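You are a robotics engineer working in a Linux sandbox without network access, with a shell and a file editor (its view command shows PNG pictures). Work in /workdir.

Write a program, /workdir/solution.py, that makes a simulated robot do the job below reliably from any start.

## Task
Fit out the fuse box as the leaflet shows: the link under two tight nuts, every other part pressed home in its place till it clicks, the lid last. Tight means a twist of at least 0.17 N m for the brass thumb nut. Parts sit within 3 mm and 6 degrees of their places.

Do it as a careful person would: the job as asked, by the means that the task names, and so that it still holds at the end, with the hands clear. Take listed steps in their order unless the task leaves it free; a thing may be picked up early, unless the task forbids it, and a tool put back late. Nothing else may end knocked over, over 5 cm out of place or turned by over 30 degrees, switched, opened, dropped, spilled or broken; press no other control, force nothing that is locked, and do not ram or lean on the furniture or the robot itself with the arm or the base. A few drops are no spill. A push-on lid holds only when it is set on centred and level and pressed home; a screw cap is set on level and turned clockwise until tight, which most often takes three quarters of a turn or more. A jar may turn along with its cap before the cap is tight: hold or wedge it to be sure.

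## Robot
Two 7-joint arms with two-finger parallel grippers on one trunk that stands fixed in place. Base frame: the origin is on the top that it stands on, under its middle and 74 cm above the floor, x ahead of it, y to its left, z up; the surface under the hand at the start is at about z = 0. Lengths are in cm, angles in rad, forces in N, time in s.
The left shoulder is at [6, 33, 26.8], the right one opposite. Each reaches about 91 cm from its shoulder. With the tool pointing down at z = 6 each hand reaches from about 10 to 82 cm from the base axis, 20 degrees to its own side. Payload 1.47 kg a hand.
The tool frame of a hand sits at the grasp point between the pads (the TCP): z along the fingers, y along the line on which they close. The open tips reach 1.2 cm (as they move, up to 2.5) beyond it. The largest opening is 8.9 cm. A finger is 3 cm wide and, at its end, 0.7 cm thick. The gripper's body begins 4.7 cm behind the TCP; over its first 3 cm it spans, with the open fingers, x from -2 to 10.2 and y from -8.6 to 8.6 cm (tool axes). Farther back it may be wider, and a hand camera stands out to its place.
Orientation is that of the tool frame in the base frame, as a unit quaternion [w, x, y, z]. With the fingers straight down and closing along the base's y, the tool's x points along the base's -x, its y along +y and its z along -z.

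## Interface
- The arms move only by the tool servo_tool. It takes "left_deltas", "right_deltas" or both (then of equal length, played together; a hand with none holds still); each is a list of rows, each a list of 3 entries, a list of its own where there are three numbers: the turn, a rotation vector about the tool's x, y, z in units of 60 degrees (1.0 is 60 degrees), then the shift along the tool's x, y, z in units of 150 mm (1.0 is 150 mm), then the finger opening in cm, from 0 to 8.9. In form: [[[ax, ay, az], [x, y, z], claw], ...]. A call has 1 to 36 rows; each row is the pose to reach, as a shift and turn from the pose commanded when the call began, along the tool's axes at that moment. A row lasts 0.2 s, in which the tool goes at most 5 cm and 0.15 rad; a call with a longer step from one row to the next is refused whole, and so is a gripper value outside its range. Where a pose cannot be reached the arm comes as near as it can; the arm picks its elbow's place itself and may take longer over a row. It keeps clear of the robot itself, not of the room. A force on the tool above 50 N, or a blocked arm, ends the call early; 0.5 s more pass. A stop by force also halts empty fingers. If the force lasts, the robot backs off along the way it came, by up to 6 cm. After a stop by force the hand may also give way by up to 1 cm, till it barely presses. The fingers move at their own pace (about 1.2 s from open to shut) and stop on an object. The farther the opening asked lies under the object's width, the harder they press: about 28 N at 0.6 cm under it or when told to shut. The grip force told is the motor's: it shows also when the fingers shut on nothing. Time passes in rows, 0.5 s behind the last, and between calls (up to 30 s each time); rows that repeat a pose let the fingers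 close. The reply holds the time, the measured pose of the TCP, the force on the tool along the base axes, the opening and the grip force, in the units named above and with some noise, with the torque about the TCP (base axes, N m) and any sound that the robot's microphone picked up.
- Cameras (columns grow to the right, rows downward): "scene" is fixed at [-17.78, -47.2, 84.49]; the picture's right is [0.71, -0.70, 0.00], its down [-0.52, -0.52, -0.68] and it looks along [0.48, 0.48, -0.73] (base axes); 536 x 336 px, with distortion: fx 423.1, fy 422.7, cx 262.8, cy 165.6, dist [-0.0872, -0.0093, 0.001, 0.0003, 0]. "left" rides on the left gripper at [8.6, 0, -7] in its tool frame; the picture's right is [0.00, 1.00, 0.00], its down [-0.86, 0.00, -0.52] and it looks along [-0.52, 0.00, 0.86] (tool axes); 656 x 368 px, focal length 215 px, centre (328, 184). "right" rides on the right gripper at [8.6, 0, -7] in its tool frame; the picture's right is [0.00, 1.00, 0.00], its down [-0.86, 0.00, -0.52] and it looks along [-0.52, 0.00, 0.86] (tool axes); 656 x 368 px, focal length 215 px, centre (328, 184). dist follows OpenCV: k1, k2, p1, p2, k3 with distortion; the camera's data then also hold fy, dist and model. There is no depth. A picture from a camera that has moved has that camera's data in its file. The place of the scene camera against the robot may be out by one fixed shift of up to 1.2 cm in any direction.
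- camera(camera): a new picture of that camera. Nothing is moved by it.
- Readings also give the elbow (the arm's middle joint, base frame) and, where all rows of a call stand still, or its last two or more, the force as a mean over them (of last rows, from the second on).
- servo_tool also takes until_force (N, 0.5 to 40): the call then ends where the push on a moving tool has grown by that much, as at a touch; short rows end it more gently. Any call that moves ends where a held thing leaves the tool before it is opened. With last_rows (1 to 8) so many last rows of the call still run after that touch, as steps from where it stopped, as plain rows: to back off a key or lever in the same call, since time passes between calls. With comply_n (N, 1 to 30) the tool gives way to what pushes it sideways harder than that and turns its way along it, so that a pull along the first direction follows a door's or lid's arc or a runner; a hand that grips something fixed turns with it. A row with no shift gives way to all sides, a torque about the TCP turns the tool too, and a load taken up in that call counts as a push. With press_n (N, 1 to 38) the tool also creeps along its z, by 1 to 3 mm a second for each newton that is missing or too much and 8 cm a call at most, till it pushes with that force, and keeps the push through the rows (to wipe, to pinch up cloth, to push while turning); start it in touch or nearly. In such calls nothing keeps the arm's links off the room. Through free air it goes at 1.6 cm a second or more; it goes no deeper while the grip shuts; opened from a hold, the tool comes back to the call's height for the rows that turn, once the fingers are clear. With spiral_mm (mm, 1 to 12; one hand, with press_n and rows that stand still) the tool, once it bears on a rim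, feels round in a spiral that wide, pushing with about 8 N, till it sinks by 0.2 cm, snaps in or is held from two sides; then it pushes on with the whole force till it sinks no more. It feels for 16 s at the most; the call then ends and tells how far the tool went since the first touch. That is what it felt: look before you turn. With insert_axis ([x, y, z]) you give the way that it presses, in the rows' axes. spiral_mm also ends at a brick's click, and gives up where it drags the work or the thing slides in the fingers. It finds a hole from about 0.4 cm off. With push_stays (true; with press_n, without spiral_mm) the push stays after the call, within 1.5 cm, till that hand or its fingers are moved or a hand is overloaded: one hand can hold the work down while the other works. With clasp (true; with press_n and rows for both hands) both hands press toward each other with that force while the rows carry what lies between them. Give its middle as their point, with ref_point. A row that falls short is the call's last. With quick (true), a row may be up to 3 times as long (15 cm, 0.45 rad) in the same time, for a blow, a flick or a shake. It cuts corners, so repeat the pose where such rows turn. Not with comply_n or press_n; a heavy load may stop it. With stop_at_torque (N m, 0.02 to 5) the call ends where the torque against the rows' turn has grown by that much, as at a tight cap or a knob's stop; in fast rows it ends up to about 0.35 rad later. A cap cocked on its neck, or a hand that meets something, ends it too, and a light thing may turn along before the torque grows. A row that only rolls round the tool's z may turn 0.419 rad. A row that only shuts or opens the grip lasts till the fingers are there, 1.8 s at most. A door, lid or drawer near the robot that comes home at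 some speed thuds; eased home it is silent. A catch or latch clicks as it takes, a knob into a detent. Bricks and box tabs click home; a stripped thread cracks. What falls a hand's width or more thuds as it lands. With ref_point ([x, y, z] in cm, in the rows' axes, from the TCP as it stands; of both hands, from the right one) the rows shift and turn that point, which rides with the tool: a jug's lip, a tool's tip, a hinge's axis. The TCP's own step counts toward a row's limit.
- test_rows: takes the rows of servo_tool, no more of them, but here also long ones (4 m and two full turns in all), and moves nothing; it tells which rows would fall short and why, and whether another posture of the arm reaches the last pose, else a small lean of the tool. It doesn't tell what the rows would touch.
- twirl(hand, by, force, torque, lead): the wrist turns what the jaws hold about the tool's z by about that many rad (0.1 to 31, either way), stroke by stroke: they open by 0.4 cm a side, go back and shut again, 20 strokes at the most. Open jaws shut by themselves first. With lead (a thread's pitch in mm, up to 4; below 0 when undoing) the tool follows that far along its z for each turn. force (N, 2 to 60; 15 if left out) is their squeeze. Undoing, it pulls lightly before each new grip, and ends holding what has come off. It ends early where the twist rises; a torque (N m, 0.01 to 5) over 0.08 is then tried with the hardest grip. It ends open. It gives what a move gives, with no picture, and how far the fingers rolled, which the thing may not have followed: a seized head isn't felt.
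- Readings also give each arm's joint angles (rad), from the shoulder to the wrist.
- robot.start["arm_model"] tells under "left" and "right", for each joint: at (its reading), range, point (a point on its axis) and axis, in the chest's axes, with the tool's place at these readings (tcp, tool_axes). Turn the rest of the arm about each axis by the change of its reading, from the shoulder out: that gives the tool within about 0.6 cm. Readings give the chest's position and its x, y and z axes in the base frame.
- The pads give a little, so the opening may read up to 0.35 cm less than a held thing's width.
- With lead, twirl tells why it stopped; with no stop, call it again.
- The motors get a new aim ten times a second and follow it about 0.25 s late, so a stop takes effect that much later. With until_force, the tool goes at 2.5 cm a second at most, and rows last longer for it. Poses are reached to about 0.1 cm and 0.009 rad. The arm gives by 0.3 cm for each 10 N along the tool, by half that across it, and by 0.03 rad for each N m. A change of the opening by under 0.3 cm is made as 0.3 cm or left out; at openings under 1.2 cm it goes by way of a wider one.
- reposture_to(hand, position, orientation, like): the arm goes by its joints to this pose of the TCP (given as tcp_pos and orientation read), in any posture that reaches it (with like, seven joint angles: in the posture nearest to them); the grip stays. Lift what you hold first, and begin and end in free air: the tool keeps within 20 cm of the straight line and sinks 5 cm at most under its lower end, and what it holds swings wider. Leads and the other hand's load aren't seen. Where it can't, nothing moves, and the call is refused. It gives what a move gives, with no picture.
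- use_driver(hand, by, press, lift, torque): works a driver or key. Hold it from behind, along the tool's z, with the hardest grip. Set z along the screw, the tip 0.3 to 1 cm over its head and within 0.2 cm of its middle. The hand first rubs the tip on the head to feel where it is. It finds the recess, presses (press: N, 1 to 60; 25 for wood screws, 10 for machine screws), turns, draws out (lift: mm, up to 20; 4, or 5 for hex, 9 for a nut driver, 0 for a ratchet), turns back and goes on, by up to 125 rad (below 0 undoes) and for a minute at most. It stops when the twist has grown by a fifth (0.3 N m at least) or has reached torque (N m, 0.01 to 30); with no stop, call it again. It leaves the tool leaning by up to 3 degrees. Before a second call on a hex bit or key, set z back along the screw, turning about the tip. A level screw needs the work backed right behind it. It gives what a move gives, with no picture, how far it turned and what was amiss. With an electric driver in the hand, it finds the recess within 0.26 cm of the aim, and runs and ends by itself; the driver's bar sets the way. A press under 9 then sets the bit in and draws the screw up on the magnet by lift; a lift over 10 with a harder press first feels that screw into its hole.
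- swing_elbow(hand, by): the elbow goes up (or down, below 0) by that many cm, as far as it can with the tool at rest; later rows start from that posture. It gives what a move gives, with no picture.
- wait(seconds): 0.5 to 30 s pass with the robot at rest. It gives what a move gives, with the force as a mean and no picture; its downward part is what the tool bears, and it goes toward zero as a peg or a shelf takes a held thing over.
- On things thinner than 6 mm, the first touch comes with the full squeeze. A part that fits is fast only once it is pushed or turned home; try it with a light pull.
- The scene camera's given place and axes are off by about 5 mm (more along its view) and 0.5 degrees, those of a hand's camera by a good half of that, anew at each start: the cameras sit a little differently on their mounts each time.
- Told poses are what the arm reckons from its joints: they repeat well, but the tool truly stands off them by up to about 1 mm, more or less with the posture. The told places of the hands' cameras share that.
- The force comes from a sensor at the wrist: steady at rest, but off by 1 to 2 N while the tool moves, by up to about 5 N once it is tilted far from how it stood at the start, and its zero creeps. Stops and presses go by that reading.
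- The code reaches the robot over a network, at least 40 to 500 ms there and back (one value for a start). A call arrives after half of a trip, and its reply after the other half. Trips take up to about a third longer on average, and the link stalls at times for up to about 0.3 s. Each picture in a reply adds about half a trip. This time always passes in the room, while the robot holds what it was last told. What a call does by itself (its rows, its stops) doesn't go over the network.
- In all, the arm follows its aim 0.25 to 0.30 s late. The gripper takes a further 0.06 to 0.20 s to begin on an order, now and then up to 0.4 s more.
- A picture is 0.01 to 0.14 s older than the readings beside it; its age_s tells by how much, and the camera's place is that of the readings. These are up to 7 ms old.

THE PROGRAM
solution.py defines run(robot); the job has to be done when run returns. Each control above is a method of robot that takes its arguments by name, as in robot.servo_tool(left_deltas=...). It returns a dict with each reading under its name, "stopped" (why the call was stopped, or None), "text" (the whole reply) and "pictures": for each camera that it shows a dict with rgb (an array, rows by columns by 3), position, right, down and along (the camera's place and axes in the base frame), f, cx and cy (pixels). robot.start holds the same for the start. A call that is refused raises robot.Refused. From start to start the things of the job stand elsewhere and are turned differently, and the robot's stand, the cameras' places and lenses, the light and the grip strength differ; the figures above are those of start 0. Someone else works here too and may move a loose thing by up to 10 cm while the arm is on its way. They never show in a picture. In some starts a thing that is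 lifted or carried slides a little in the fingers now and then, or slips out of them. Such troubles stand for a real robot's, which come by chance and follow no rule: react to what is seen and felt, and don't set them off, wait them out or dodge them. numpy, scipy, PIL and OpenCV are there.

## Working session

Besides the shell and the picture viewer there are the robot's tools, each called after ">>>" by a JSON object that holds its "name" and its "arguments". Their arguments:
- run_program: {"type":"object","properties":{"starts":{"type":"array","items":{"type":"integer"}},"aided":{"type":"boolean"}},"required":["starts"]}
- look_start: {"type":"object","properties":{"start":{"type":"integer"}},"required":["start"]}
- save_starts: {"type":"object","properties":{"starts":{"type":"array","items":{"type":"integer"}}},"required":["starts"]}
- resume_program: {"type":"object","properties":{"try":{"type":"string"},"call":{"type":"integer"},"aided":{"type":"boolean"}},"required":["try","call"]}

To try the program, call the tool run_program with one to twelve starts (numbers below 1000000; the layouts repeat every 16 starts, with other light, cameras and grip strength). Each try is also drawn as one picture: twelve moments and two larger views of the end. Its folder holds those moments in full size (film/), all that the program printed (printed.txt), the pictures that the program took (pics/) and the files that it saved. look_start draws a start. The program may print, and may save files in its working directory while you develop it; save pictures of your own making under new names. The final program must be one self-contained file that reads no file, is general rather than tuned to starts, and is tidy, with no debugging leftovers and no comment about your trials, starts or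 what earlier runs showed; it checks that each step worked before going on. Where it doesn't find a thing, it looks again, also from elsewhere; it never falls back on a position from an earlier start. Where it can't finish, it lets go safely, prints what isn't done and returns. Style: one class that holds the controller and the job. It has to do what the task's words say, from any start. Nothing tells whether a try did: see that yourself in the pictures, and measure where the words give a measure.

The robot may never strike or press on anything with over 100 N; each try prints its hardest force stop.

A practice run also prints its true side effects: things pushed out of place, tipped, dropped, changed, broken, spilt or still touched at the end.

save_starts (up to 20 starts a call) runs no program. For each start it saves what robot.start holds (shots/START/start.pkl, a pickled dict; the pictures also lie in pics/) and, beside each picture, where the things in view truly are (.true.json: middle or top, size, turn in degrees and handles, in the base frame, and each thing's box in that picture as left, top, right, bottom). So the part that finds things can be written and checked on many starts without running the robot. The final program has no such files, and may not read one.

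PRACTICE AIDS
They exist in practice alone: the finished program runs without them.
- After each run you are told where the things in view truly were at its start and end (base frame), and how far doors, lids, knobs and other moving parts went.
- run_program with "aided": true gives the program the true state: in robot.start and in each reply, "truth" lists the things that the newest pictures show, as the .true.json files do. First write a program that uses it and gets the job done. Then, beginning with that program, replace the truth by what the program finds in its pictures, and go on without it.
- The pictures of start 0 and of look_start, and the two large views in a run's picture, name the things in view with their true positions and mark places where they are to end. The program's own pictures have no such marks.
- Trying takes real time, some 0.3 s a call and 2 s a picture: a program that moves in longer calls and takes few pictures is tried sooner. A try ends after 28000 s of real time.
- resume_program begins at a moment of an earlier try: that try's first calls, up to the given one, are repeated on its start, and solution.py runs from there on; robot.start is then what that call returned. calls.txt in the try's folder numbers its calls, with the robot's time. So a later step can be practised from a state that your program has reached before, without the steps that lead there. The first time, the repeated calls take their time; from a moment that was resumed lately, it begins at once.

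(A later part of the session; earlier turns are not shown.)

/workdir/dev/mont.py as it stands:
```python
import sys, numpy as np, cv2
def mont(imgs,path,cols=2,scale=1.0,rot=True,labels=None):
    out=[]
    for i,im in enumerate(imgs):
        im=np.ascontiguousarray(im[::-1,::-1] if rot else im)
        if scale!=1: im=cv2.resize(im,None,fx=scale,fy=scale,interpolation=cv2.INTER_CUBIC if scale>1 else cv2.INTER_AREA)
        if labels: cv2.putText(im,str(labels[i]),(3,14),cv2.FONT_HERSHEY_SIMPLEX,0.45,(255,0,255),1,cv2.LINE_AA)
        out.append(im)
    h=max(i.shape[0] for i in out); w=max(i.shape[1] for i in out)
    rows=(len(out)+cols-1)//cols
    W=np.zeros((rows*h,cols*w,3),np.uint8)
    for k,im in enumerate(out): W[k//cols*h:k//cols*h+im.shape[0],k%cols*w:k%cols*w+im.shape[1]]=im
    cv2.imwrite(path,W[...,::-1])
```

```bash
cd /workdir && cat src/d_grasp.py src/e_motion.py
```

```text
# -------------------------------------------------------------------------------- grasping

PAD = 1.5


def hold_width(model):
    return np.ptp(model.solids[0].corners @ model.grip)


def top_grip(model, spin=0.0):
    """The tool's pose in a part's frame when it holds the part by its top to set it in."""
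    return turn(Z, spin) @ axes(Z, np.cross(model.grip, Z), (0, 0, model.depth - tip_reach(hold_width(model))))


def spins(kind):
    """The turns about its own axis that leave a part the same."""
    return range(0, 360, 30 if kind == "nut" else 180)


def hand_room(tool, openings, solids):
    """The room that a hand leaves to the table and the solids."""
    spheres = carried(tool, np.vstack([hand_spheres(round(opening, 1)) for opening in openings]))
    return min(room_left(spheres, solids), (spheres[:, 2] - spheres[:, 3]).min())


def taking_spins(model, giver, width):
    """The top grips with which a second hand may take a part that the first holds so (in the part's frame)."""
    if giver[2, 0] < 0.5:
        return []
    solids = moved(hand_solids(width + 1.2), giver)
    result = []
    for spin in (0, 180):
        taker = top_grip(model, spin)
        spheres = carried(taker, hand_spheres(round(hold_width(model) + 1.2, 1)))
        fingertips = spheres[:, 3] == 0
        if (room_left(spheres[fingertips], moved(finger_solids(width), giver)) > 0.1
                and room_left(spheres[~fingertips], solids) > 0.5 and taker[:3, 0] @ giver[:3, 2] > -0.5):
            result.append(spin)
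    return result


def closing_axes(thing):
    """Lines (in the part's frame) along which the jaws may close on it, each with a cost."""
    up = thing.pose[2, :3]
    if not thing.shape.round:
        lines = [(X, 0.0), (Y, 0.0), (Z, 2.0)]
    elif abs(up[2]) < 0.7:
        lines = [(unit(np.cross(up, Z)), 0.0), (Z, 2.0)]
    else:
        lines = [(turn(Z, angle)[:3, 0], 0.0) for angle in range(0, 180, 30)]
    return [(line, cost) for line, cost in lines if abs(line @ up) < 0.6]


def side_grips(thing):
    """Tool poses in the part's frame that pinch its body, each with the width held and a cost."""
    model, up = thing.shape, thing.pose[2, :3]
    body = model.solids[0].corners
    low, high = body.min(0), body.max(0)
    size = np.array([0.8, 0.8, high[2] - low[2]]) if model.round else high - low
    cloud = (low + high) / 2 + size * np.array(list(itertools.product(np.linspace(-0.45, 0.45, 8), repeat=3)))
    for line, cost in closing_axes(thing):
        ends = (body if abs(line @ model.grip) > 0.9 and thing.kind == "link" else model.corners) @ line
        width, area = np.ptp(ends), size.prod() / np.abs(line @ np.diag(size)).max()
        centre = (low + high) / 2
        centre = centre + line * ((ends.max() + ends.min()) / 2 - centre @ line)
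        down = unit(line * (line @ up) - up)
        for sign, pitch, offset in itertools.product((1, -1), (0, 12, -12, 24, -24, 36, -36), np.arange(-2, 2.1, 0.25)):
            base = axes(down, np.cross(sign * line, down), centre) @ turn(Y, pitch) @ shift(offset, 0, 0)
            local = place(inverse(base), cloud)
            depths = local[np.abs(local[:, 0]) < PAD, 2]
            if len(depths):
                yield base, depths, area / len(cloud), width, cost + abs(pitch) / 20


def grasps(thing, solids):
    """All the ways to take a thing, cheapest first."""
    model, result = thing.shape, []
    span = np.linalg.norm(model.size) / 2
    close = [solid for solid in solids if clearance(thing.middle[None], [solid])[0] < span + 9]

    def consider(grip, width, cost, use, slacks):
        tool = thing.pose @ grip
        for slack in slacks:
            if width + slack <= WIDE and hand_room(tool, (width, width + slack), close) > 0.09:
                spare = hand_room(tool @ shift(z=-0.4), (width, width + slack), close)
                cost += 6 * max(0.0, 0.45 - spare) + 1.5 * max(0.0, 1.2 - slack)
                result.append(SimpleNamespace(tool=tool, grip=grip, width=width, opening=width + slack, use=use, cost=cost))
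                return True
        return False

    if thing.pose[2, 2] < -0.8:
        for spin in spins(thing.kind):
            consider(top_grip(model, spin), hold_width(model), 0.0, "set", (2.4 if thing.kind == "lid" else 1.2, 0.6))
    if thing.kind != "lid":
        for base, depths, piece, width, cost in side_grips(thing):
            tips = place(thing.pose @ base, [(x, y, 0) for x in (-PAD, PAD) for y in (-width / 2 - 1.3, width / 2 + 1.3)])
            deepest = min(depths.max() + 0.5, (tips[:, 2].min() - 0.12) / -(thing.pose @ base)[2, 2])
            for depth in deepest - np.array([0, 0.15, 0.3, 0.5, 0.8, 1.2]):
                area, grip = piece * (depths < depth).sum(), base @ shift(z=depth - tip_reach(width))
                if area < 0.42:
                    break
                if hand_room(thing.pose @ grip, (width,), close) > 0.09:
                    use = "pass" if thing.kind != "nut" and taking_spins(model, grip, width) else "move"
                    share = (depths < depth).sum() / 512
                    consider(grip, width, cost + 2 * (1 - share) + 3 * max(0.0, 0.8 - area) + 6 * (use == "move"), use, (1.2, 0.6))
                    break
    return sorted(result, key=lambda grasp: grasp.cost)


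def nearest_hand(spot):
    """The hand on a spot's side, unless the spot is too near to that arm's base."""
    hand = "left" if spot[1] > 0 else "right"
    return hand if np.hypot(spot[0] - 6, abs(spot[1]) - 33) > 17 else OTHER[hand]


# --------------------------------------------------------------------------------- the job

class Setback(Exception):
    """A step didn't work out; the job looks again and tries anew."""


def parking(hand):
    return upright((24, 60 * SIDE[hand], 28), 180 + 40 * SIDE[hand])


class FuseBoxJob:
    """Drives both arms through the leaflet's steps."""

    def __init__(self, robot):
        self.robot = robot
        self.readings = robot.start
        chest = np.array(robot.start["chest position"], float)
        self.chains = {hand: arm_chain(robot.start["arm_model"][hand], chest) for hand in HANDS}
        self.claw = {hand: self.opening(hand) for hand in HANDS}
        self.aim = dict.fromkeys(HANDS)
        self.mount = {hand: np.eye(4) for hand in HANDS}
        self.bias = {hand: np.eye(4) for hand in HANDS}
        self.white = dict.fromkeys(HANDS)
        self.held = dict.fromkeys(HANDS)
        self.box = None
        self.fixtures = []
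        self.markings = []
        self.loose = []
        self.seated = []
        self.mistakes = []
        self.failed_grasps = []
        self.last_seen = None
        self.todo = [step for group in LEAFLET_STEPS for step in group]

    # ---- readings

    def tool(self, hand):
        w, x, y, z = self.readings[hand + "_orientation"]
        return self.bias[hand] @ pose(Rotation.from_quat([x, y, z, w]).as_matrix(), self.readings[hand + "_tcp_pos"])

    def opening(self, hand):
        return round(float(np.clip(self.readings[hand + "_gripper_width"], 0.0, WIDE)), 2)

    def angles(self, hand):
        return np.array(self.readings[hand + "_joint angles"])

    def force(self, hand):
        return np.array(self.readings[hand + "_wrist_force"])

    def heard(self, *sounds):
        return any(sound in str(self.readings.get("heard", "")) for sound in sounds)

    def call(self, control, **arguments):
        try:
            self.readings = getattr(self.robot, control)(**arguments)
        except self.robot.Refused as refusal:
            raise Setback(f"{control} was refused: {refusal}") from refusal

    def picture(self, hand):
        picture = self.robot.camera(camera=hand)["pictures"][hand]
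        view = make_view(picture, hand, inverse(self.bias[hand]) @ self.tool(hand), self.opening(hand))
        view.frame = self.bias[hand] @ view.told @ self.mount[hand]
        if self.white[hand] is None:
            self.white[hand] = table_colour([view])
        view.tone = view.rgb / self.white[hand]
        return view

    # ---- moving

    def rows(self, hand, target, step):
        """Rows that lead straight to the target."""
        start = self.tool(hand)
        if self.aim[hand] is not None and gap(start, self.aim[hand])[0] < 0.25:
            start = self.aim[hand]
        change = inverse(start) @ target
        way, spin = change[:3, 3], rotation_vector(change)
        count = min(34, int(max(np.linalg.norm(way) / step, np.linalg.norm(spin) / 0.13)) + 1)
        return [[(spin * share / np.radians(60)).tolist(), (way * share / 15).tolist(), float(self.claw[hand])]
                for share in np.arange(1, count + 1) / count]

    def glide(self, hand, target, step=3.0, **options):
        """Move in a straight line; tells whether the move ran to its end."""
        self.call("servo_tool", **{hand + "_deltas": self.rows(hand, target, step)}, **options)
        whole = not self.readings["stopped"]
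        self.aim[hand] = target if whole else None
        return whole

    def move(self, hand, target, step=3.0, **options):
        """Move in a straight line that has to be free."""
        if not self.glide(hand, target, step, **options) or gap(self.tool(hand), target)[0] > 0.35:
            raise Setback(f"the {hand} hand didn't get to its place: {self.readings['stopped']}")

    def stand(self, hand, count, **options):
        self.call("servo_tool", **{hand + "_deltas": [[[0, 0, 0], [0, 0, 0], float(self.claw[hand])]] * count},
                  **options)

    def grip(self, hand, claw):
        self.claw[hand] = claw
        self.stand(hand, 2)

    def obstacles(self, without=None):
        things = [thing for thing in self.loose + self.seated if thing is not without]
        return self.fixtures + [solid for thing in things for solid in moved([thing.shape.hull], thing.pose)]

    def scenery(self, without=None):
        """All that pictures are known to show."""
        things = [thing for thing in self.loose + self.seated if thing is not without]
        return self.fixtures + self.markings + ROBOT_SOLIDS + solids_of(things)

    def load_spheres(self, hand):
        """Spheres over a hand and what it holds, in the tool's frame."""
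        spheres = hand_spheres(round(self.opening(hand), 1))
        held = self.held[hand]
        if held is not None:
            points = place(held.pose, edge_samples(held.shape.hull, 2.0)[:, :3].tolist() + held.shape.hull.corners.tolist())
            spheres = np.vstack([spheres, np.column_stack([points, np.zeros(len(points))])])
        return spheres

    def bulk(self, hand, angles=None):
        """Spheres over a whole arm, as it stands or in another posture."""
        angles = self.angles(hand) if angles is None else angles
        spheres = hand_spheres(round(self.opening(hand), 1))
        return np.vstack([*arm_spheres(self.chains[hand], angles),
                          carried(forward(self.chains[hand], angles)[0], spheres[spheres[:, 3] > 0])])

    def posture(self, hand, target):
        return posture(self.chains[hand], SIDE[hand], target)

    def arm_room(self, hand, angles, spheres, solids, bulk):
        """The room that a posture leaves to the things and the table, and to the robot itself."""
        upper, fore = arm_spheres(self.chains[hand], angles)
        outer = np.vstack([carried(forward(self.chains[hand], angles)[0], spheres), fore])
        return (min(room_left(outer, solids), (outer[:, 2] - outer[:, 3]).min()),
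                min(room_left(outer, ROBOT_SOLIDS), sphere_gap(np.vstack([outer[outer[:, 3] > 0], upper]), bulk) - 2))

    def reach(self, hand, target, margin=1.0, bulk=None):
        """A posture in which the hand stands at the target with room to spare, or None."""
        angles = self.posture(hand, target)
        if angles is None:
            return None
        bulk = self.bulk(OTHER[hand]) if bulk is None else bulk
        things, own = self.arm_room(hand, angles, self.load_spheres(hand), self.obstacles(), bulk)
        return angles if things > margin and own > 0.3 else None

    def sweep_is_free(self, hand, start, end):
        """Whether turning the joints evenly from one posture to another keeps clear of everything."""
        spheres, solids, bulk = self.load_spheres(hand), self.obstacles(), self.bulk(OTHER[hand])
        shares = np.linspace(0, 1, 4 + int(np.abs(end - start).max() / 0.2))
        rooms = np.array([self.arm_room(hand, start + share * (end - start), spheres, solids, bulk)
                          for share in shares])
        return rooms[:, 0].min() > 3.0 and rooms[:, 1].min() > min(1.0, rooms[0, 1] - 0.3, rooms[-1, 1] - 0.3)

    def swing(self, hand, target, angles):
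        told = inverse(self.bias[hand]) @ target
        x, y, z, w = Rotation.from_matrix(told[:3, :3]).as_quat()
        self.aim[hand] = None
        self.call("reposture_to", hand=hand, position=told[:3, 3].tolist(),
                  orientation=[float(w), float(x), float(y), float(z)], like=angles.tolist())
        if self.readings["stopped"] or gap(self.tool(hand), target)[0] > 0.6:
            raise Setback(f"the {hand} arm stopped on its way: {self.readings['stopped']}")
        self.aim[hand] = target

    def stations(self, hand, end):
        """Poses at, behind or over a pose, from which the arm may swing, with their postures."""
        result = []
        for back, up in ((0, 0), (3, 0), (7, 0), (0, 5), (12, 0), (0, 12)):
            station = shift(z=up) @ end @ shift(z=-back)
            angles = self.reach(hand, station, 3.6)
            if angles is not None:
                result.append((station, angles))
        return result

    def travel(self, hand, target):
        """Go to a pose in free air by a way that is clear."""
        here, now = self.tool(hand), self.angles(hand)
        if max(np.divide(gap(here, target), (3.0, 25.0))) < 1:
            if max(np.divide(gap(here, target), (0.1, 0.7))) > 1:
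                self.move(hand, target)
            return
        starts = [(here, now)] + [(station, converge(self.chains[hand], station, now, self.chains[hand].low,
                                                     self.chains[hand].high)[0])
                                  for station, _ in self.stations(hand, here) if station[2, 3] > here[2, 3] + 1]
        starts = starts if len(starts) > 1 else starts + [(shift(z=8) @ here, self.posture(hand, shift(z=8) @ here))]
        ends = self.stations(hand, target)
        hub = upright((32, 24 * SIDE[hand], 28), 135 * SIDE[hand])
        hubs = [(hub, self.posture(hand, hub))]
        routes = sorted(itertools.product(range(2), range(len(starts)), range(len(ends))), key=lambda r: (r[0], sum(r)))
        for detour, i, j in routes:
            stops = [starts[i], *hubs[:detour], ends[j]]
            if stops[0][1] is not None and all(self.sweep_is_free(hand, a[1], b[1]) for a, b in zip(stops, stops[1:])):
                break
        else:
            raise Setback(f"no clear way for the {hand} arm")
        if i:
            self.move(hand, stops[0][0])
        for station, angles in stops[1:]:
            self.swing(hand, station, angles)
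        if gap(stops[-1][0], target)[0] > 0.01:
            self.move(hand, target)

    def park(self, hand):
        if gap(self.tool(hand), parking(hand))[0] > 1:
            self.travel(hand, parking(hand))

    def parked_bulk(self, hand):
        return self.bulk(hand, self.posture(hand, parking(hand)))
```

```bash
cd /workdir && cat src/f_look.py src/g_work.py dev/x_dev.py dev/x_run.py
```

```text
    # ---- looking

    def view_from(self, hand, target):
        """A picture from that tool pose, or None if the hand can't get there."""
        if self.reach(hand, target) is None:
            return None
        try:
            self.travel(hand, target)
        except Setback:
            return None
        return self.picture(hand)

    def view_of(self, hand, spot, distance, yaws, slants=(25, 40)):
        """A picture of a spot from the first of these sides that the hand can see it from, or None."""
        screens = [solid for solid in self.fixtures + ROBOT_SOLIDS if clearance(spot[None], [solid])[0] > 0]
        for farther, slant, yaw in itertools.product((0, 7), slants, yaws):
            target = looking_at(spot, distance + farther, yaw, slant)
            if not hidden(spot[None], (target @ CAMERA)[:3, 3], screens)[0]:
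                view = self.view_from(hand, target)
                if view is not None:
                    return view
        return None

    def find_box(self):
        views = []
        for x, y, slant in ((34, 20, 18), (32, 34, 10), (30, 14, 30)):
            for hand in HANDS:
                view = self.view_from(hand, looking_at((x, y * SIDE[hand], 0), 38, 0, slant))
                views += [view] if view else []
            self.box = locate_box(views) if views else None
            if self.box is not None:
                return views
        raise Setback("the fuse box isn't to be seen")

    def find_fixtures(self, views):
        """Place the box, the wall, the racks and the leaflet among the things to keep clear of."""
        self.fixtures, self.markings = moved(BOX_SOLIDS + [WALL], self.box), []
        for model, usual in RACKS:
            solids = moved(model.solids, locate_fixture(model, self.box @ usual, views, self.scenery(), (7, 8)))
            self.fixtures += solids[:1]
            self.markings += solids[1:]
        model, usual = LEAFLET
        self.fixtures += moved([LEAFLET_STAND], locate_fixture(model, self.box @ usual, views, self.scenery(), (5, 15)))
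        self.markings += moved([slab(2 * half + 0.3, 0.7, (3.4, FLOOR), None, x, y) for x, y, _, half in SLOTS], self.box)

    def calibrate(self):
        """Look at the box from all sides to learn its place and how each camera sits on its hand."""
        views = []
        for hand in HANDS:
            self.park(OTHER[hand])
            for yaw, slant, distance in ((0, 20, 27), (0, 25, 18), (90, 25, 18), (180, 25, 18), (270, 20, 19),
                                         (180, 8, 22)):
                view = self.view_from(hand, self.box @ looking_at((0, 0, FLOOR), distance, yaw * SIDE[hand], slant))
                views += [view] if view else []
        for reach in (1.12, 0.48):
            sightings = [measure_slots(view, self.box, reach) for view in views]
            counts = [sum(len(slots) for view, (slots, _) in zip(views, sightings) if view.hand == hand) for hand in HANDS]
            if min(counts) < 30:
                raise Setback("too few of the box's slots are seen to calibrate the cameras")
            self.box, self.mount, self.bias, miss = solve_mounts(views, sightings, self.box)
        self.aim = dict.fromkeys(HANDS)
        if miss > 0.5:
            raise Setback("the pictures of the box don't agree")
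        return views

    def overview(self, spots, distance=30, yaws=(0, 180, 90, 270)):
        """Pictures from above some spots on the table."""
        views = []
        for hand in sorted(HANDS, key=lambda hand: gap(self.tool(hand), parking(hand))[0] < 1):
            mine = [spot for spot in spots if nearest_hand(spot) == hand]
            if mine:
                self.park(OTHER[hand])
            views += [self.view_of(hand, np.array([x, y, 1.0]), distance, yaws[::1 if x > 20 else -1], (15, 30))
                      for x, y in mine]
        return [view for view in views if view]

    def table_spots(self, offset=0.0):
        x, y = self.box[:2, 3]
        return [(spot_x, y + side + offset) for side in (-38, -13, 13, 38) for spot_x in (x + 14, x - 6, 12)]

    def missing(self):
        """The kinds still to be fitted whose places aren't known."""
        kinds = [step.kind for step in self.todo]
        for thing in self.loose + [held for held in self.held.values() if held]:
            if thing.kind in kinds:
                kinds.remove(thing.kind)
        return kinds

    def spot_things(self, views):
        x, y = self.box[:2, 3]
        grid = level_grid(shift((x + 33) / 2, y), (x + 39) / 2, 55, 0.4)
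        self.loose += detect(views, self.scenery(), self.missing(), grid, self.mistakes)

    def survey(self):
        """Get to know the bench: the box, the cameras, the fixtures and the loose things."""
        views = self.find_box()
        self.find_fixtures(views)
        views = self.calibrate()[::2] + self.overview(self.table_spots())
        self.find_fixtures(views)
        self.spot_things(views)

    def search(self, kind, attempt):
        """Look for what is missing: first about where it was last, then all over and from other sides."""
        if self.last_seen is not None:
            x, y = self.last_seen[:2]
            self.last_seen = None
            self.spot_things(self.overview([(x + dx, y + dy) for dx, dy in ((0, -7), (-5, 7), (5, 7))], 27))
        if not any(thing.kind == kind for thing in self.loose):
            yaws = (0, 180, 90, 270) if attempt % 2 else (90, 270, 0, 180)
            self.spot_things(self.overview(self.table_spots(6 * (attempt % 3 - 1)), 26, yaws))
        if not any(thing.kind == kind for thing in self.loose):
            raise Setback(f"no {kind} is to be seen")

    def review(self, target, views):
        """Fit a thing and its neighbours anew to close views; gives the thing as it is now."""
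        for thing in [other for other in self.loose if other is not target and other.kind != "lid"
                      and np.linalg.norm(other.middle - target.middle) < 7]:
            if all(sees(view, thing.middle + 0.5 * Z, self.scenery(thing)) for view in views):
                fresh = examine(thing.kind, views, self.scenery(thing), thing.middle, reach=0.6)
                if fresh.merit > 0.13:
                    self.loose[self.loose.index(thing)] = fresh
        self.loose.remove(target)
        kinds = [kind for kind in PALE if any(step.kind == kind for step in self.todo)] if target.kind in PALE else [target.kind]
        fresh = max((examine(kind, views, self.scenery(), target.middle) for kind in kinds), key=lambda thing: thing.merit)
        latest = np.prod(Fitter(fresh.shape, views[-1:], self.scenery(), fresh.middle).merits(fresh.pose))
        self.note("review", target.kind, fresh.kind, fresh.merit, latest, fresh.middle, fresh.pose[2, :3])
        if fresh.merit < 0.12 or latest < 0.08:
            self.last_seen = target.middle
            self.mistakes += [target] if target.kind in PALE else []
            raise Setback(f"the {target.kind} isn't where it was seen")
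        if fresh.kind != target.kind:
            self.loose = [thing for thing in self.loose if thing.kind != fresh.kind] + [fresh]
            raise Setback(f"what looked like the {target.kind} is the {fresh.kind}")
        self.loose.append(fresh)
        return fresh

    def measure_held(self, hand, watchers):
        """Fit the pose of a held thing between the pads to new pictures; tells by how much it had slid."""
        held, tool = self.held[hand], self.tool(hand)
        views = [self.picture(watcher) for watcher in watchers]
        for view in views:
            view.open[:] = 1
        known = self.scenery() + [solid for each in HANDS for solid in moved(finger_solids(self.opening(each)), self.tool(each))]
        frame = tool @ held.pose
        fitter = Fitter(held.shape, views, known, place(frame, held.shape.middle))
        freedom = [np.r_[tool[:3, 0] * 0.2, 0, 0, 0], np.r_[tool[:3, 2] * 0.2, 0, 0, 0], np.r_[0, 0, 0, tool[:3, 1] * 0.08]]
        freedom += [np.r_[0, 0, 0, frame[:3, 2] * 0.12]] if held.kind == "flasher" else []
        freedom += [np.r_[tool[:3, 1] * 0.05, 0, 0, 0]]
        score, found = max((fitter.refine(frame, np.array(freedom) * scale, 3) for scale in (0.5, 1, 2, 2)), key=first)
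        change = inverse(tool @ shift(*held.middle)) @ found @ inverse(held.pose) @ shift(*held.middle)
        self.note("held", held.kind, watchers, score, fitter.score(frame), fitter.merits(found), change[:3, 3], np.degrees(rotation_vector(change)))
        self.dump("held", hand, held, views, known, tool)
        return Thing(held.kind, inverse(tool) @ found, np.prod(fitter.merits(found)))

    # ---- picking up

    def plan_grasp(self, thing, hands=HANDS):
        """The best grasp of a thing that an arm can make, or None."""
        if thing.kind == "nut" and thing.pose[2, 2] > 0:
            thing.pose = thing.pose @ shift(z=2 * thing.shape.middle[2]) @ turn(X, 180)
        if thing.kind == "flasher" and thing.pose[2, 2] < -0.9:
            thing.pose = axes(thing.pose[:3, 2], self.box[:3, 0], thing.pose[:3, 3])
        solids, best = self.obstacles(thing), None
        bulks = {hand: self.parked_bulk(OTHER[hand]) for hand in hands}
        for grasp in grasps(thing, solids):
            if best is not None and grasp.cost > best.cost:
                break
            for hand in hands:
                cost = grasp.cost + 4 * sum(max(np.divide(gap(grasp.tool, tool), (1.5, 10))) < 1
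                                            for failed, tool in self.failed_grasps if failed == hand)
                cost += abs(thing.middle[1] - 33 * SIDE[hand]) / 60
                for back in (0, 7):
                    angles = self.posture(hand, grasp.tool @ shift(z=-back))
                    things, own = (-1, -1) if angles is None else self.arm_room(
                        hand, angles, hand_spheres(round(grasp.opening, 1))[-20:], solids, bulks[hand])
                    cost += np.inf if things < 0.2 or own < 0.3 else max(0.0, 3 - own) / 2
                    if cost == np.inf:
                        break
                if cost < (best.cost if best else np.inf):
                    best = SimpleNamespace(**{**vars(grasp), "cost": cost, "hand": hand})
        return best

    def choose(self, kind):
        """The thing to take next with its grasp: one of that kind, or a neighbour that is in its way."""
        things = [thing for thing in self.loose if thing.kind == kind]
        plans = [(self.plan_grasp(thing), thing) for thing in things]
        if not any(grasp for grasp, _ in plans):
            near = [other for other in self.loose if other.kind != "lid" and other not in things
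                    and any(np.linalg.norm(other.middle - thing.middle) < 6.5 for thing in things)]
            plans = [(self.plan_grasp(thing), thing) for thing in near]
        plans = [plan for plan in plans if plan[0]]
        if not plans:
            self.loose = [thing for thing in self.loose if thing not in things]
            self.last_seen = things[0].middle
            raise Setback(f"the {kind} lies where it can't be gripped")
        return min(plans, key=lambda plan: plan[0].cost)

    def pick(self, kind):
        """Take a thing of that kind, or one that is in its way, after a close look; gives the grasp."""
        grasp, thing = self.choose(kind)
        hand = grasp.hand
        self.park(OTHER[hand])
        self.claw[hand] = WIDE if thing.kind == "lid" else grasp.opening
        self.stand(hand, 1)
        heading = np.degrees(np.arctan2(-grasp.tool[1, 0], -grasp.tool[0, 0]))
        view = self.view_of(hand, thing.middle, 27 if thing.kind == "lid" else 16,
                            heading + np.array([90, -90, 135, -135, 180, 55, -55]))
        views = [view] if view else []
        for _ in range(3):
            hover = grasp.tool @ shift(z=-7)
            self.travel(hand, hover)
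            views = views[-2:] + [self.picture(hand)]
            thing = self.review(thing, views)
            grasp = self.plan_grasp(thing, [hand])
            if grasp is None:
                raise Setback(f"the {hand} hand can't grip the {thing.kind}")
            if max(np.divide(gap(grasp.tool @ shift(z=-7), hover), (3.0, 25.0))) < 1:
                break
        self.note("grasp", thing.kind, hand, grasp.use, grasp.cost, grasp.opening, grasp.tool[:3, 3], grasp.tool[:3, 2])
        self.failed_grasps.append((hand, grasp.tool))
        self.claw[hand] = grasp.opening
        self.travel(hand, grasp.tool @ shift(z=-7))
        self.move(hand, grasp.tool @ shift(z=-3.2), 2.0, until_force=12)
        self.move(hand, grasp.tool, 0.5, until_force=7)
        self.grip(hand, max(0.0, grasp.width - 1.2))
        self.note("closed", self.opening(hand), self.force(hand), self.readings[hand + "_gripper_force"])
        self.last_seen = thing.middle
        if abs(self.opening(hand) - grasp.width + 0.1) > 0.35:
            raise Setback(f"the {thing.kind} isn't between the pads")
        self.loose.remove(thing)
        self.held[hand] = Thing(thing.kind, inverse(self.tool(hand)) @ thing.pose)
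        self.held[hand] = self.centred(self.held[hand], inverse(grasp.grip))
        self.move(hand, shift(z=2) @ self.tool(hand), 0.7)
        self.move(hand, grasp.tool @ shift(z=-7))
        self.check_hold(hand, grasp.width)
        self.failed_grasps.pop()
        return grasp

    @staticmethod
    def centred(held, planned):
        """A held thing as the pads centre and square it."""
        return Thing(held.kind, shift(*((held.middle - place(planned, held.shape.middle)) * (1, 0, 1))) @ planned)

    def check_hold(self, hand, width):
        if self.opening(hand) < width - 0.5:
            raise Setback(f"the {self.held[hand].kind} has left the {hand} hand")

    def let_go(self, hand, slack, back):
        """Open the fingers a little and draw back along them."""
        self.held[hand] = None
        self.grip(hand, min(WIDE, self.opening(hand) + slack))
        self.move(hand, self.tool(hand) @ shift(z=-back), 1.5)

    def put_aside(self, hand):
        """Lay what a hand holds on a free spot of the table."""
        held, solids = self.held[hand], self.obstacles() + ROBOT_SOLIDS
        rest = levelled(held.shape, self.tool(hand) @ held.pose)
        rest = shift(*-place(rest, held.shape.middle) * (1, 1, 0)) @ rest
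        spots = level_grid(shift(32, self.box[1, 3], 0.4), 18, 40, 2.0).reshape(-1, 3)
        room = clearance(spots, solids) - np.linalg.norm(held.shape.size[:2]) / 2
        costs = (np.hypot(spots[:, 0] - 20, spots[:, 1]) + 12 * np.maximum(0, 4.5 - room)
                 + 99 * (np.hypot(spots[:, 0] - 6, np.abs(spots[:, 1]) - 33) < 25))
        for spot, yaw in itertools.product(spots[np.argsort(costs)[:12]], range(0, 360, 45)):
            frame = shift(*spot[:2]) @ turn(Z, yaw) @ rest
            tool = frame @ inverse(held.pose)
            if self.reach(hand, shift(z=0.5) @ tool, 0.2) is not None and self.reach(hand, shift(z=7) @ tool) is not None:
                break
        else:
            raise Setback(f"there is no free spot for the {held.kind}")
        self.travel(hand, shift(z=7) @ tool)
        self.move(hand, shift(z=1.2) @ tool, 2.0)
        self.glide(hand, shift(z=-0.3) @ tool, 0.25, until_force=4)
        self.loose.append(Thing(held.kind, frame))
        self.let_go(hand, 1.2, 6)

    # ---- passing a part to the other hand

    def meeting(self, giver):
        """Where the hands can meet: the part's pose, and the taking hand's grip on it."""
        taker, held = OTHER[giver], self.held[giver]
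        grip = inverse(held.pose)
        turns = taking_spins(held.shape, grip, self.opening(giver) + 0.1) or (0, 180)
        inward = axes(grip[:3, 2] + Z, Z - grip[:3, 2])
        spots = [(x, y, z) for z in (10, 14, 18) for x in (19, 23, 27) for y in (0, 6, -6)]
        for spot, lean, spin in itertools.product(spots, (0, 12, -12), turns):
            frame = shift(*spot) @ turn(X, lean) @ axes(-Z, Y * SIDE[giver]) @ inverse(inward)
            take = top_grip(held.shape, spin)
            if all(self.reach(hand, frame @ tool @ shift(z=-back), 2.0, self.parked_bulk(OTHER[hand])) is not None
                   for hand, tool in ((giver, grip), (taker, take)) for back in (0, 9)):
                return frame, take
        raise Setback(f"the hands can't meet to pass the {held.kind}")

    def hand_over(self, giver):
        taker, kind = OTHER[giver], self.held[giver].kind
        model, width = SHAPES[kind], self.opening(giver)
        frame, take = self.meeting(giver)
        self.last_seen = frame[:3, 3]
        self.travel(giver, frame @ inverse(self.held[giver].pose))
        self.check_hold(giver, width)
        self.claw[taker] = hold_width(model) + 1.3
        self.stand(taker, 1)
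        self.travel(taker, frame @ take @ shift(z=-9))
        self.measure_held(giver, HANDS)
        frame = self.tool(giver) @ self.held[giver].pose
        self.move(taker, frame @ take @ shift(z=-2.5), 2.0)
        self.move(taker, frame @ take, 0.5, until_force=6)
        self.grip(taker, max(0.0, hold_width(model) - 1.2))
        self.note("taken", self.opening(taker), self.force(taker), frame[:3, 3])
        if abs(self.opening(taker) - hold_width(model) + 0.1) > 0.35:
            raise Setback(f"the {taker} hand didn't get hold of the {kind}")
        self.held[taker] = self.centred(Thing(kind, inverse(self.tool(taker)) @ frame), inverse(take))
        self.let_go(giver, 1.2, 6)
        self.check_hold(taker, hold_width(model))
        self.measure_held(taker, HANDS)
        self.measure_held(taker, [taker])
        self.park(giver)
        return taker

    # ---- setting parts in

    def hover_over(self, hand, step, height):
        """Bring the held part over its place; gives its seat, turned as it will go in."""
        held = self.held[hand]
        options = []
        for spin in spins(step.kind):
            seat = self.box @ step.seat @ turn(Z, spin)
            angles = self.reach(hand, shift(z=height) @ seat @ inverse(held.pose), -0.5)
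            if angles is not None and self.posture(hand, seat @ inverse(held.pose)) is not None:
                options.append((abs(angles[6]), seat))
        if not options:
            raise Setback(f"the {hand} hand can't reach the place of the {held.kind}")
        seat = min(options, key=first)[1]
        self.last_seen = seat[:3, 3]
        self.travel(hand, shift(z=height) @ seat @ inverse(held.pose))
        self.check_hold(hand, hold_width(held.shape))
        self.measure_held(hand, [hand])
        return seat

    def height(self, hand, seat):
        """How far the held part stands over its seat."""
        return (self.tool(hand) @ self.held[hand].pose)[2, 3] - seat[2, 3]

    def lower(self, hand, seat, height, force, step=0.2):
        self.glide(hand, shift(z=height) @ seat @ inverse(self.held[hand].pose), step, until_force=force)
        self.note("lower", force, self.height(hand, seat), self.force(hand), self.readings.get("heard"), self.readings["stopped"])
        return self.height(hand, seat)

    def plug_in(self, hand, step):
        seat = self.hover_over(hand, step, 3.0)
        self.lower(hand, seat, 1.6, 6, 0.7)
        if self.lower(hand, seat, 0.55, 6) > 0.8:
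            self.stand(hand, 3, press_n=10, spiral_mm=4)
            self.note("spiral", self.readings["text"][-300:])
        for force in (24, 33):
            self.lower(hand, seat, -1.8, force, 0.12)
            if self.heard("snap", "click"):
                break
        else:
            self.move(hand, shift(z=4) @ self.tool(hand), 1.0)
            raise Setback(f"the {step.kind} didn't click home")
        self.let_go(hand, 0.7, 5)

    def lay_link(self, hand, step):
        seat = self.hover_over(hand, step, 3.5)
        self.lower(hand, seat, 2.2, 5, 0.7)
        if self.lower(hand, seat, -0.5, 5) > 0.4:
            self.stand(hand, 3, press_n=8, spiral_mm=4)
            self.note("spiral", self.height(hand, seat), self.readings["text"][-300:])
        self.let_go(hand, 0.8, 5)

    def screw_on(self, hand, step):
        seat = self.hover_over(hand, step, 3.2)
        self.lower(hand, seat, 2.0, 5, 0.7)
        self.lower(hand, seat, -0.3, 4)
        for _ in range(4):
            self.call("twirl", hand=hand, by=12.0, force=25, torque=0.25, lead=1.0)
            self.aim[hand] = None
            self.note("twirl", self.height(hand, seat), self.readings["text"])
        self.claw[hand] = self.opening(hand)
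        self.let_go(hand, 0.4, 5)

    def fit(self, step, attempt):
        """Do one step of the leaflet."""
        for _ in range(5):
            if not any(thing.kind == step.kind for thing in self.loose) or self.missing() and self.last_seen is not None:
                self.search(step.kind, attempt)
            grasp = self.pick(step.kind)
            if grasp.use != "move" and self.held[grasp.hand].kind == step.kind:
                break
            self.put_aside(grasp.hand)
            self.last_seen = None
        else:
            raise Setback(f"the {step.kind} couldn't be laid ready")
        hand = self.hand_over(grasp.hand) if grasp.use == "pass" else grasp.hand
        {"link": self.lay_link, "nut": self.screw_on}.get(step.kind, self.plug_in)(hand, step)
        self.seated.append(Thing(step.kind, self.box @ step.seat))
        self.todo = [other for other in self.todo if other is not step]
        self.last_seen = None

    def note(self, *items):
        import numpy as np
        np.set_printoptions(precision=2,suppress=True,linewidth=200)
        f=lambda x: f'{x:.2f}' if isinstance(x,float) else str(np.array(x)) if isinstance(x,tuple) and x and isinstance(x[0],float) else str(x)
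        print(f'[{self.robot.count} t{self.readings.get("time",0):.0f}]',*map(f,items),file=self.log,flush=True)

    def dump(self, name, *items):
        import pickle
        def slim(x):
            if isinstance(x,list): return [slim(y) for y in x]
            if isinstance(x,Thing): return (x.kind,x.pose)
            if hasattr(x,'rgb'): return {k:v for k,v in vars(x).items() if k not in('tone','open','maps')}|{'white':self.white[x.hand]}
            return x
        pickle.dump(slim(list(items)),open(f'{name}_{self.robot.count:04d}.pkl','wb'))

    def save(self):
        import pickle
        d={k:v for k,v in vars(self).items() if k not in('robot','log','readings')}
        for k in('loose','seated','mistakes'): d[k]=[(t.kind,t.pose,t.merit) for t in d[k]]
        d['held']={h:t and (t.kind,t.pose) for h,t in d['held'].items()}
        allsteps=[s for g in LEAFLET_STEPS for s in g]; d['todo']=[i for i,s in enumerate(allsteps) if any(s is t for t in d['todo'])]
        pickle.dump(d,open(f'state_{self.robot.count:04d}.pkl','wb'))

    def load(self,path):
        import pickle
        d=pickle.load(open(path,'rb')); allsteps=[s for g in LEAFLET_STEPS for s in g]
        for k in('loose','seated','mistakes'): d[k]=[Thing(*t) for t in d[k]]
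        d['held']={h:t and Thing(*t) for h,t in d['held'].items()}; d['todo']=[allsteps[i] for i in d['todo']]
        vars(self).update(d)


class Counting:
    def __init__(s,robot,count=0):
        s.r=robot; s.Refused=robot.Refused; s.start=robot.start; s.count=count
    def __getattr__(s,n):
        def f(**k):
            s.count+=1
            return getattr(s.r,n)(**k)
        return f


def dev_job(robot,state=None):
    import pickle
    R=Counting(robot,int(state[-8:-4]) if state else 0)
    if state: R.start={**pickle.load(open('/workdir/shots/0/start.pkl','rb')),**robot.start}
    j=FuseBoxJob(R); j.log=open('log.txt','w')
    if state: j.load(state)
    return j


def run(robot):
    j=dev_job(robot)
    j.survey(); j.save(); j.note('found',len(j.loose),j.missing())
    for step in j.todo[:2]:
        j.fit(step,0); j.save()
```

>>> {"name": "run_program", "arguments": {"starts": [0], "aided": true}}

```text
start 0: the program crashed; ended at 164 s after 61 calls; force stops 0; side effects: fb link is still touched; picture: runs/013_start0/film.png
truly, at the start (base frame, cm): copper link middle [18.3, 30.5, 0.8], turned -32.0 degrees; brass thumb nut middle [29.8, 21.4, 0.8], turned -161.0 degrees; brass thumb nut middle [26.3, 45.8, 0.8], turned -143.0 degrees; brown relay middle [36.9, -38.3, 1.4], turned -52.0 degrees; white relay middle [49.0, -8.0, 1.4], turned -95.0 degrees; round flasher middle [18.2, -20.5, 1.4], turned -172.0 degrees; black relay middle [53.7, -25.0, 1.4], turned -124.0 degrees; purple relay middle [51.0, 4.8, 1.4], turned -80.0 degrees; red fuse middle [37.5, -31.3, 0.5], turned 98.0 degrees; yellow fuse middle [15.6, -12.3, 0.5], turned -18.0 degrees; green fuse middle [20.5, -5.8, 0.5], turned -5.0 degrees; blue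 fuse middle [49.7, -15.7, 0.5], turned 91.0 degrees; orange fuse middle [17.8, 6.5, 0.5], turned -134.0 degrees; green fuse middle [44.9, 1.6, 1.0], turned 0.0 degrees; yellow fuse middle [13.6, -3.4, 0.5], turned -142.0 degrees; red fuse middle [62.9, -24.5, 0.5], turned -133.0 degrees
truly, at the end (base frame, cm): copper link middle [17.9, 30.7, 0.8], turned -31.0 degrees; brass thumb nut middle [29.8, 21.4, 0.8], turned -161.0 degrees; brass thumb nut middle [26.3, 45.8, 0.8], turned -143.0 degrees; brown relay middle [36.9, -38.3, 1.4], turned -52.0 degrees; white relay middle [49.0, -8.0, 1.4], turned -95.0 degrees; black relay middle [53.7, -25.0, 1.4], turned -124.0 degrees; purple relay middle [51.0, 4.8, 1.4], turned -80.0 degrees; red fuse middle [37.5, -31.3, 0.5], turned 98.0 degrees; green fuse middle [20.5, -5.8, 0.5], turned -5.0 degrees; blue fuse middle [49.7, -15.7, 0.5], turned 91.0 degrees; orange fuse middle [17.8, 6.5, 0.5], turned -134.0 degrees; green fuse middle [44.9, 1.6, 1.0], turned 0.0 degrees; orange fuse middle [19.8, -42.1, 0.5], turned 125.0 degrees; blue fuse middle [39.0, -17.9, 0.5], turned 39.0 degrees; fuse puller middle [28.4, -31.0, 2.7], turned -90.0 degrees; fuse box lid middle [43.2, 38.7, 3.4], turned 75.0 degrees
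Traceback (most recent call last):
  File "solution.py", line 1689, in run
    j.fit(step,0); j.save()
    ~~~~~^^^^^^^^
  File "solution.py", line 1622, in fit
    grasp = self.pick(step.kind)
  File "solution.py", line 1464, in pick
    raise Setback(f"the {thing.kind} isn't between the pads")
<run_path>.Setback: the link isn't between the pads
```

```bash
cd /workdir && ls runs/013_start0 runs/013_start0/pics | head -80; cat runs/013_start0/log.txt; tail -15 runs/013_start0/calls.txt | cut -c1-250
```

```text
runs/013_start0:
calls.txt
film
film.png
log.txt
pics
printed.txt
solution.py
state_0051.pkl

runs/013_start0/pics:
000_left.json
000_left.png
000_right.json
000_right.png
000_scene.json
000_scene.png
002_left.json
002_left.png
004_right.json
004_right.png
009_left.json
009_left.png
011_left.json
011_left.png
014_left.json
014_left.png
017_left.json
017_left.png
019_left.json
019_left.png
022_left.json
022_left.png
026_right.json
026_right.png
028_right.json
028_right.png
031_right.json
031_right.png
033_right.json
033_right.png
036_right.json
036_right.png
038_right.json
038_right.png
041_right.json
041_right.png
043_right.json
043_right.png
046_right.json
046_right.png
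048_right.json
048_right.png
051_right.json
051_right.png
055_left.json
055_left.png
057_left.json
057_left.png
060_left.json
060_left.png
062_left.json
062_left.png
065_left.json
065_left.png
071_left.json
071_left.png
074_left.json
074_left.png
[51 t110] found 16 ['white relay', 'black relay', 'red fuse', 'blue fuse']
[58 t151] review link link 0.28 0.27 [18.31 30.52  0.81] [ 0.  0. -1.]
[58 t151] grasp link left move 7.59 8.12 [18.19 30.6   2.44] [-0.34  0.22 -0.91]
[61 t163] closed 5.76 [0.2 0.4 1.3] 0.60
45 94.7 s camera
46 102.4 s reposture_to
47 102.9 s camera
48 106.7 s reposture_to
49 107.2 s camera
50 109.5 s reposture_to
51 110.0 s camera
52 142.5 s servo_tool
53 147.8 s reposture_to
54 148.4 s camera
55 151.0 s reposture_to
56 151.6 s camera
57 157.2 s servo_tool
58 159.7 s servo_tool
59 163.4 s servo_tool
```

```bash
cd /workdir && cat dev/lib.py dev/ds.py dev/mock.py; cat runs/013_start0/pics/055_left.json; head -c 600 runs/013_start0/printed.txt; df -h /workdir | tail -1
```

```text
import sys,glob,json,pickle,time,numpy as np,cv2
sys.path.insert(0,'/workdir/dev')
from mont import mont
np.set_printoptions(precision=3,suppress=True,linewidth=200)
_src=''.join(open(f).read() for f in sorted(glob.glob('/workdir/src/*.py')))
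open('/workdir/dev/_all.py','w').write(_src)
from _all import *
def load_pic(path):
    p=json.load(open(path[:-4]+'.json')); p['rgb']=np.ascontiguousarray(cv2.imread(path)[...,::-1]); return p
def view_of(path,hand,opening=8.9):
    p=load_pic(path); told=axes(p['along'],p['right'],p['position'])
    v=make_view(p,hand,told@inverse(CAMERA),opening); return v
def fat(d,white=None):
    v=SimpleNamespace(**d); v.maps={}
    v.open=np.ones(v.rgb.shape[:2],np.float32); paint(v.open,v,moved(hand_solids(v.opening)[:-1],v.tool),0.0,grow=9)
    if white is not None: v.tone=v.rgb/white[v.hand]
    return v
def wire(im,v,solids,col=(255,0,255),k=1):
    for s in solids:
        n=len(s.corners)//2
        for a,b in [(i,(i+1)%n) for i in range(n)]+[(n+i,n+(i+1)%n) for i in range(n)]+([] if s.smooth else [(i,n+i) for i in range(n)]):
            p=project(v,np.linspace(s.corners[a],s.corners[b],12)); p=p[p[:,0]>-900]
            if len(p)>1: cv2.polylines(im,[np.round(((p+.5)*k-.5).clip(-3000,3000)*16).astype(np.int32)],False,col,1,cv2.LINE_AA,4)
    return im
def crop(v,p,r=3.2,size=120,im=None):
    c=project(v,p); d=np.linalg.norm(np.array(p)-v.frame[:3,3]); R=r/d*v.focal
    g=np.linspace(-R,R,size); px=np.stack(np.meshgrid(c[0]+g,c[1]+g),-1).astype(np.float32)
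    return cv2.remap(v.rgb if im is None else im,px,None,cv2.INTER_CUBIC)
from lib import *
import _all
def kind_of(n):
    return {'copper link':'link','brass thumb nut':'nut','round flasher':'flasher','fuse puller':'puller'}.get(n,n)
def truth_pose(t,roll=0):
    m=SHAPES[kind_of(t['name'])]
    if t['tilt']<45: R=turn(Z,t['yaw']+90)@DOWN
    else:
        a=np.radians(t['yaw']); R=axes((np.cos(a),np.sin(a),0),(-np.sin(a),np.cos(a),0))@turn(Z,roll)
    return shift(*t['centre'])@R@shift(*-m.middle)
def load(s,run='012'):
    D=pickle.load(open(f'/workdir/runs/{run}_start{s}/data.pkl','rb'))
    D['fix']=moved(BOX_SOLIDS+[WALL]+[x for m,P in RACKS for x in moved(m.solids[:1],P)]+moved([LEAFLET_STAND],LEAFLET[1]),D['box'])+ROBOT_SOLIDS
    return D
def show(v,m,P,size=150,r=3.4):
    c=place(P,m.middle); pc=project(v,c); d=np.linalg.norm(c-v.frame[:3,3]); R=r/d*v.focal; k=size/(2*R)
    im=crop(v,c,r,size)
    f=Fitter.__new__(Fitter); f.model=m; f.views=[v]; f.screens=[[]]; f.layers=np.full(len(m.faces),-1)
    for p in project(v,f.samples(P)[0][0]):
        q=(p-pc+R)*(size-1)/(2*R); cv2.circle(im,tuple(np.round(q*16).astype(int)),14,(0,255,255),-1,cv2.LINE_AA,4)
    return im
def ortho(vs,frame,hx,hy,step,tick=5):
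    g=level_grid(frame,hx,hy,step); tot=0;cnt=1e-3
    for v in vs:
        px=project(v,g); w=lookup(v.open,px)*((unit(v.frame[:3,3]-g)@frame[:3,2]).clip(0)**4/np.linalg.norm(g-v.frame[:3,3],axis=2)**4*1e6)
        tot=tot+lookup(v.tone,px)*w[...,None]; cnt=cnt+w[...,None]
    im=np.ascontiguousarray((tot/cnt*170).clip(0,255).astype(np.uint8))
    for x in np.arange(-(hx//tick)*tick,hx+.1,tick):
        for y in np.arange(-(hy//tick)*tick,hy+.1,tick):
            cv2.drawMarker(im,(round((y+hy)/step),round((x+hx)/step)),(255,0,255) if x or y else (0,255,255),cv2.MARKER_CROSS,5)
    return im
from lib import *
class Mock:
    """kinematics only"""
    class Refused(Exception): pass
    def __init__(s,n):
        s.start=pickle.load(open(f'/workdir/shots/{n}/start.pkl','rb')); s.r=dict(s.start); s.r['stopped']=None
        s.ch={h:arm_chain(s.start['arm_model'][h],np.array(s.start['chest position'])) for h in HANDS}; s.log=[]
    def T(s,h):
        w,x,y,z=s.r[h+'_orientation']; return pose(Rotation.from_quat([x,y,z,w]).as_matrix(),s.r[h+'_tcp_pos'])
    def set(s,h,T,q):
        x,y,z,w=Rotation.from_matrix(T[:3,:3]).as_quat(); s.r=dict(s.r); s.r.update({h+'_orientation':[w,x,y,z],h+'_tcp_pos':T[:3,3].tolist(),h+'_joint angles':list(q)})
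    def reposture_to(s,hand,position,orientation,like):
        w,x,y,z=orientation; s.set(hand,pose(Rotation.from_quat([x,y,z,w]).as_matrix(),position),like); s.log.append('swing'); return s.r
    def servo_tool(s,**k):
        for h in HANDS:
            if h+'_deltas' in k:
                T0=s.T(h); q=np.array(s.r[h+'_joint angles']); c=s.ch[h]
                for a,b,cl in k[h+'_deltas']:
                    T=T0@nudge([*np.array(b)*15,*np.array(a)*np.radians(60)]); q,e=converge(c,T,q,c.low,c.high)
                if e>5e-3: print('MOCK short',h,e)
                s.set(h,T,q); s.r[h+'_gripper_width']=cl
        s.log.append('glide'); return s.r
def truth(n):
    T={}
    for f in glob.glob(f'/workdir/shots/{n}/pics/*.true.json'):
        d=json.load(open(f)); d=d if isinstance(d,list) else d.get('things',d)
        for t in d: T[(t['name'],tuple(t['centre']))]=t
    return list(T.values())
{"position": [41.23, 15.8, 30.0], "right": [0.0011, 1.0, -0.0003], "down": [0.966, -0.0009, 0.2585], "along": [0.2585, -0.0005, -0.966], "f": 215.1, "cx": 328.0, "cy": 184.0, "age_s": 0.04}Traceback (most recent call last):
  File "<frozen runpy>", line 203, in _run_module_as_main
  File "<frozen runpy>", line 88, in _run_code
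  File "solution.py", line 1689, in run
    j.fit(step,0); j.save()
    ~~~~~^^^^^^^^
  File "solution.py", line 1622, in fit
    grasp = self.pick(step.kind)
  File "solution.py", line 1464, in pick
    raise Setback(f"the {thing.kind} isn't between the pads")
<run_path>.Setback: the link isn't between the pads
/dev/vda        252G  2.1G   80G   3% /
```

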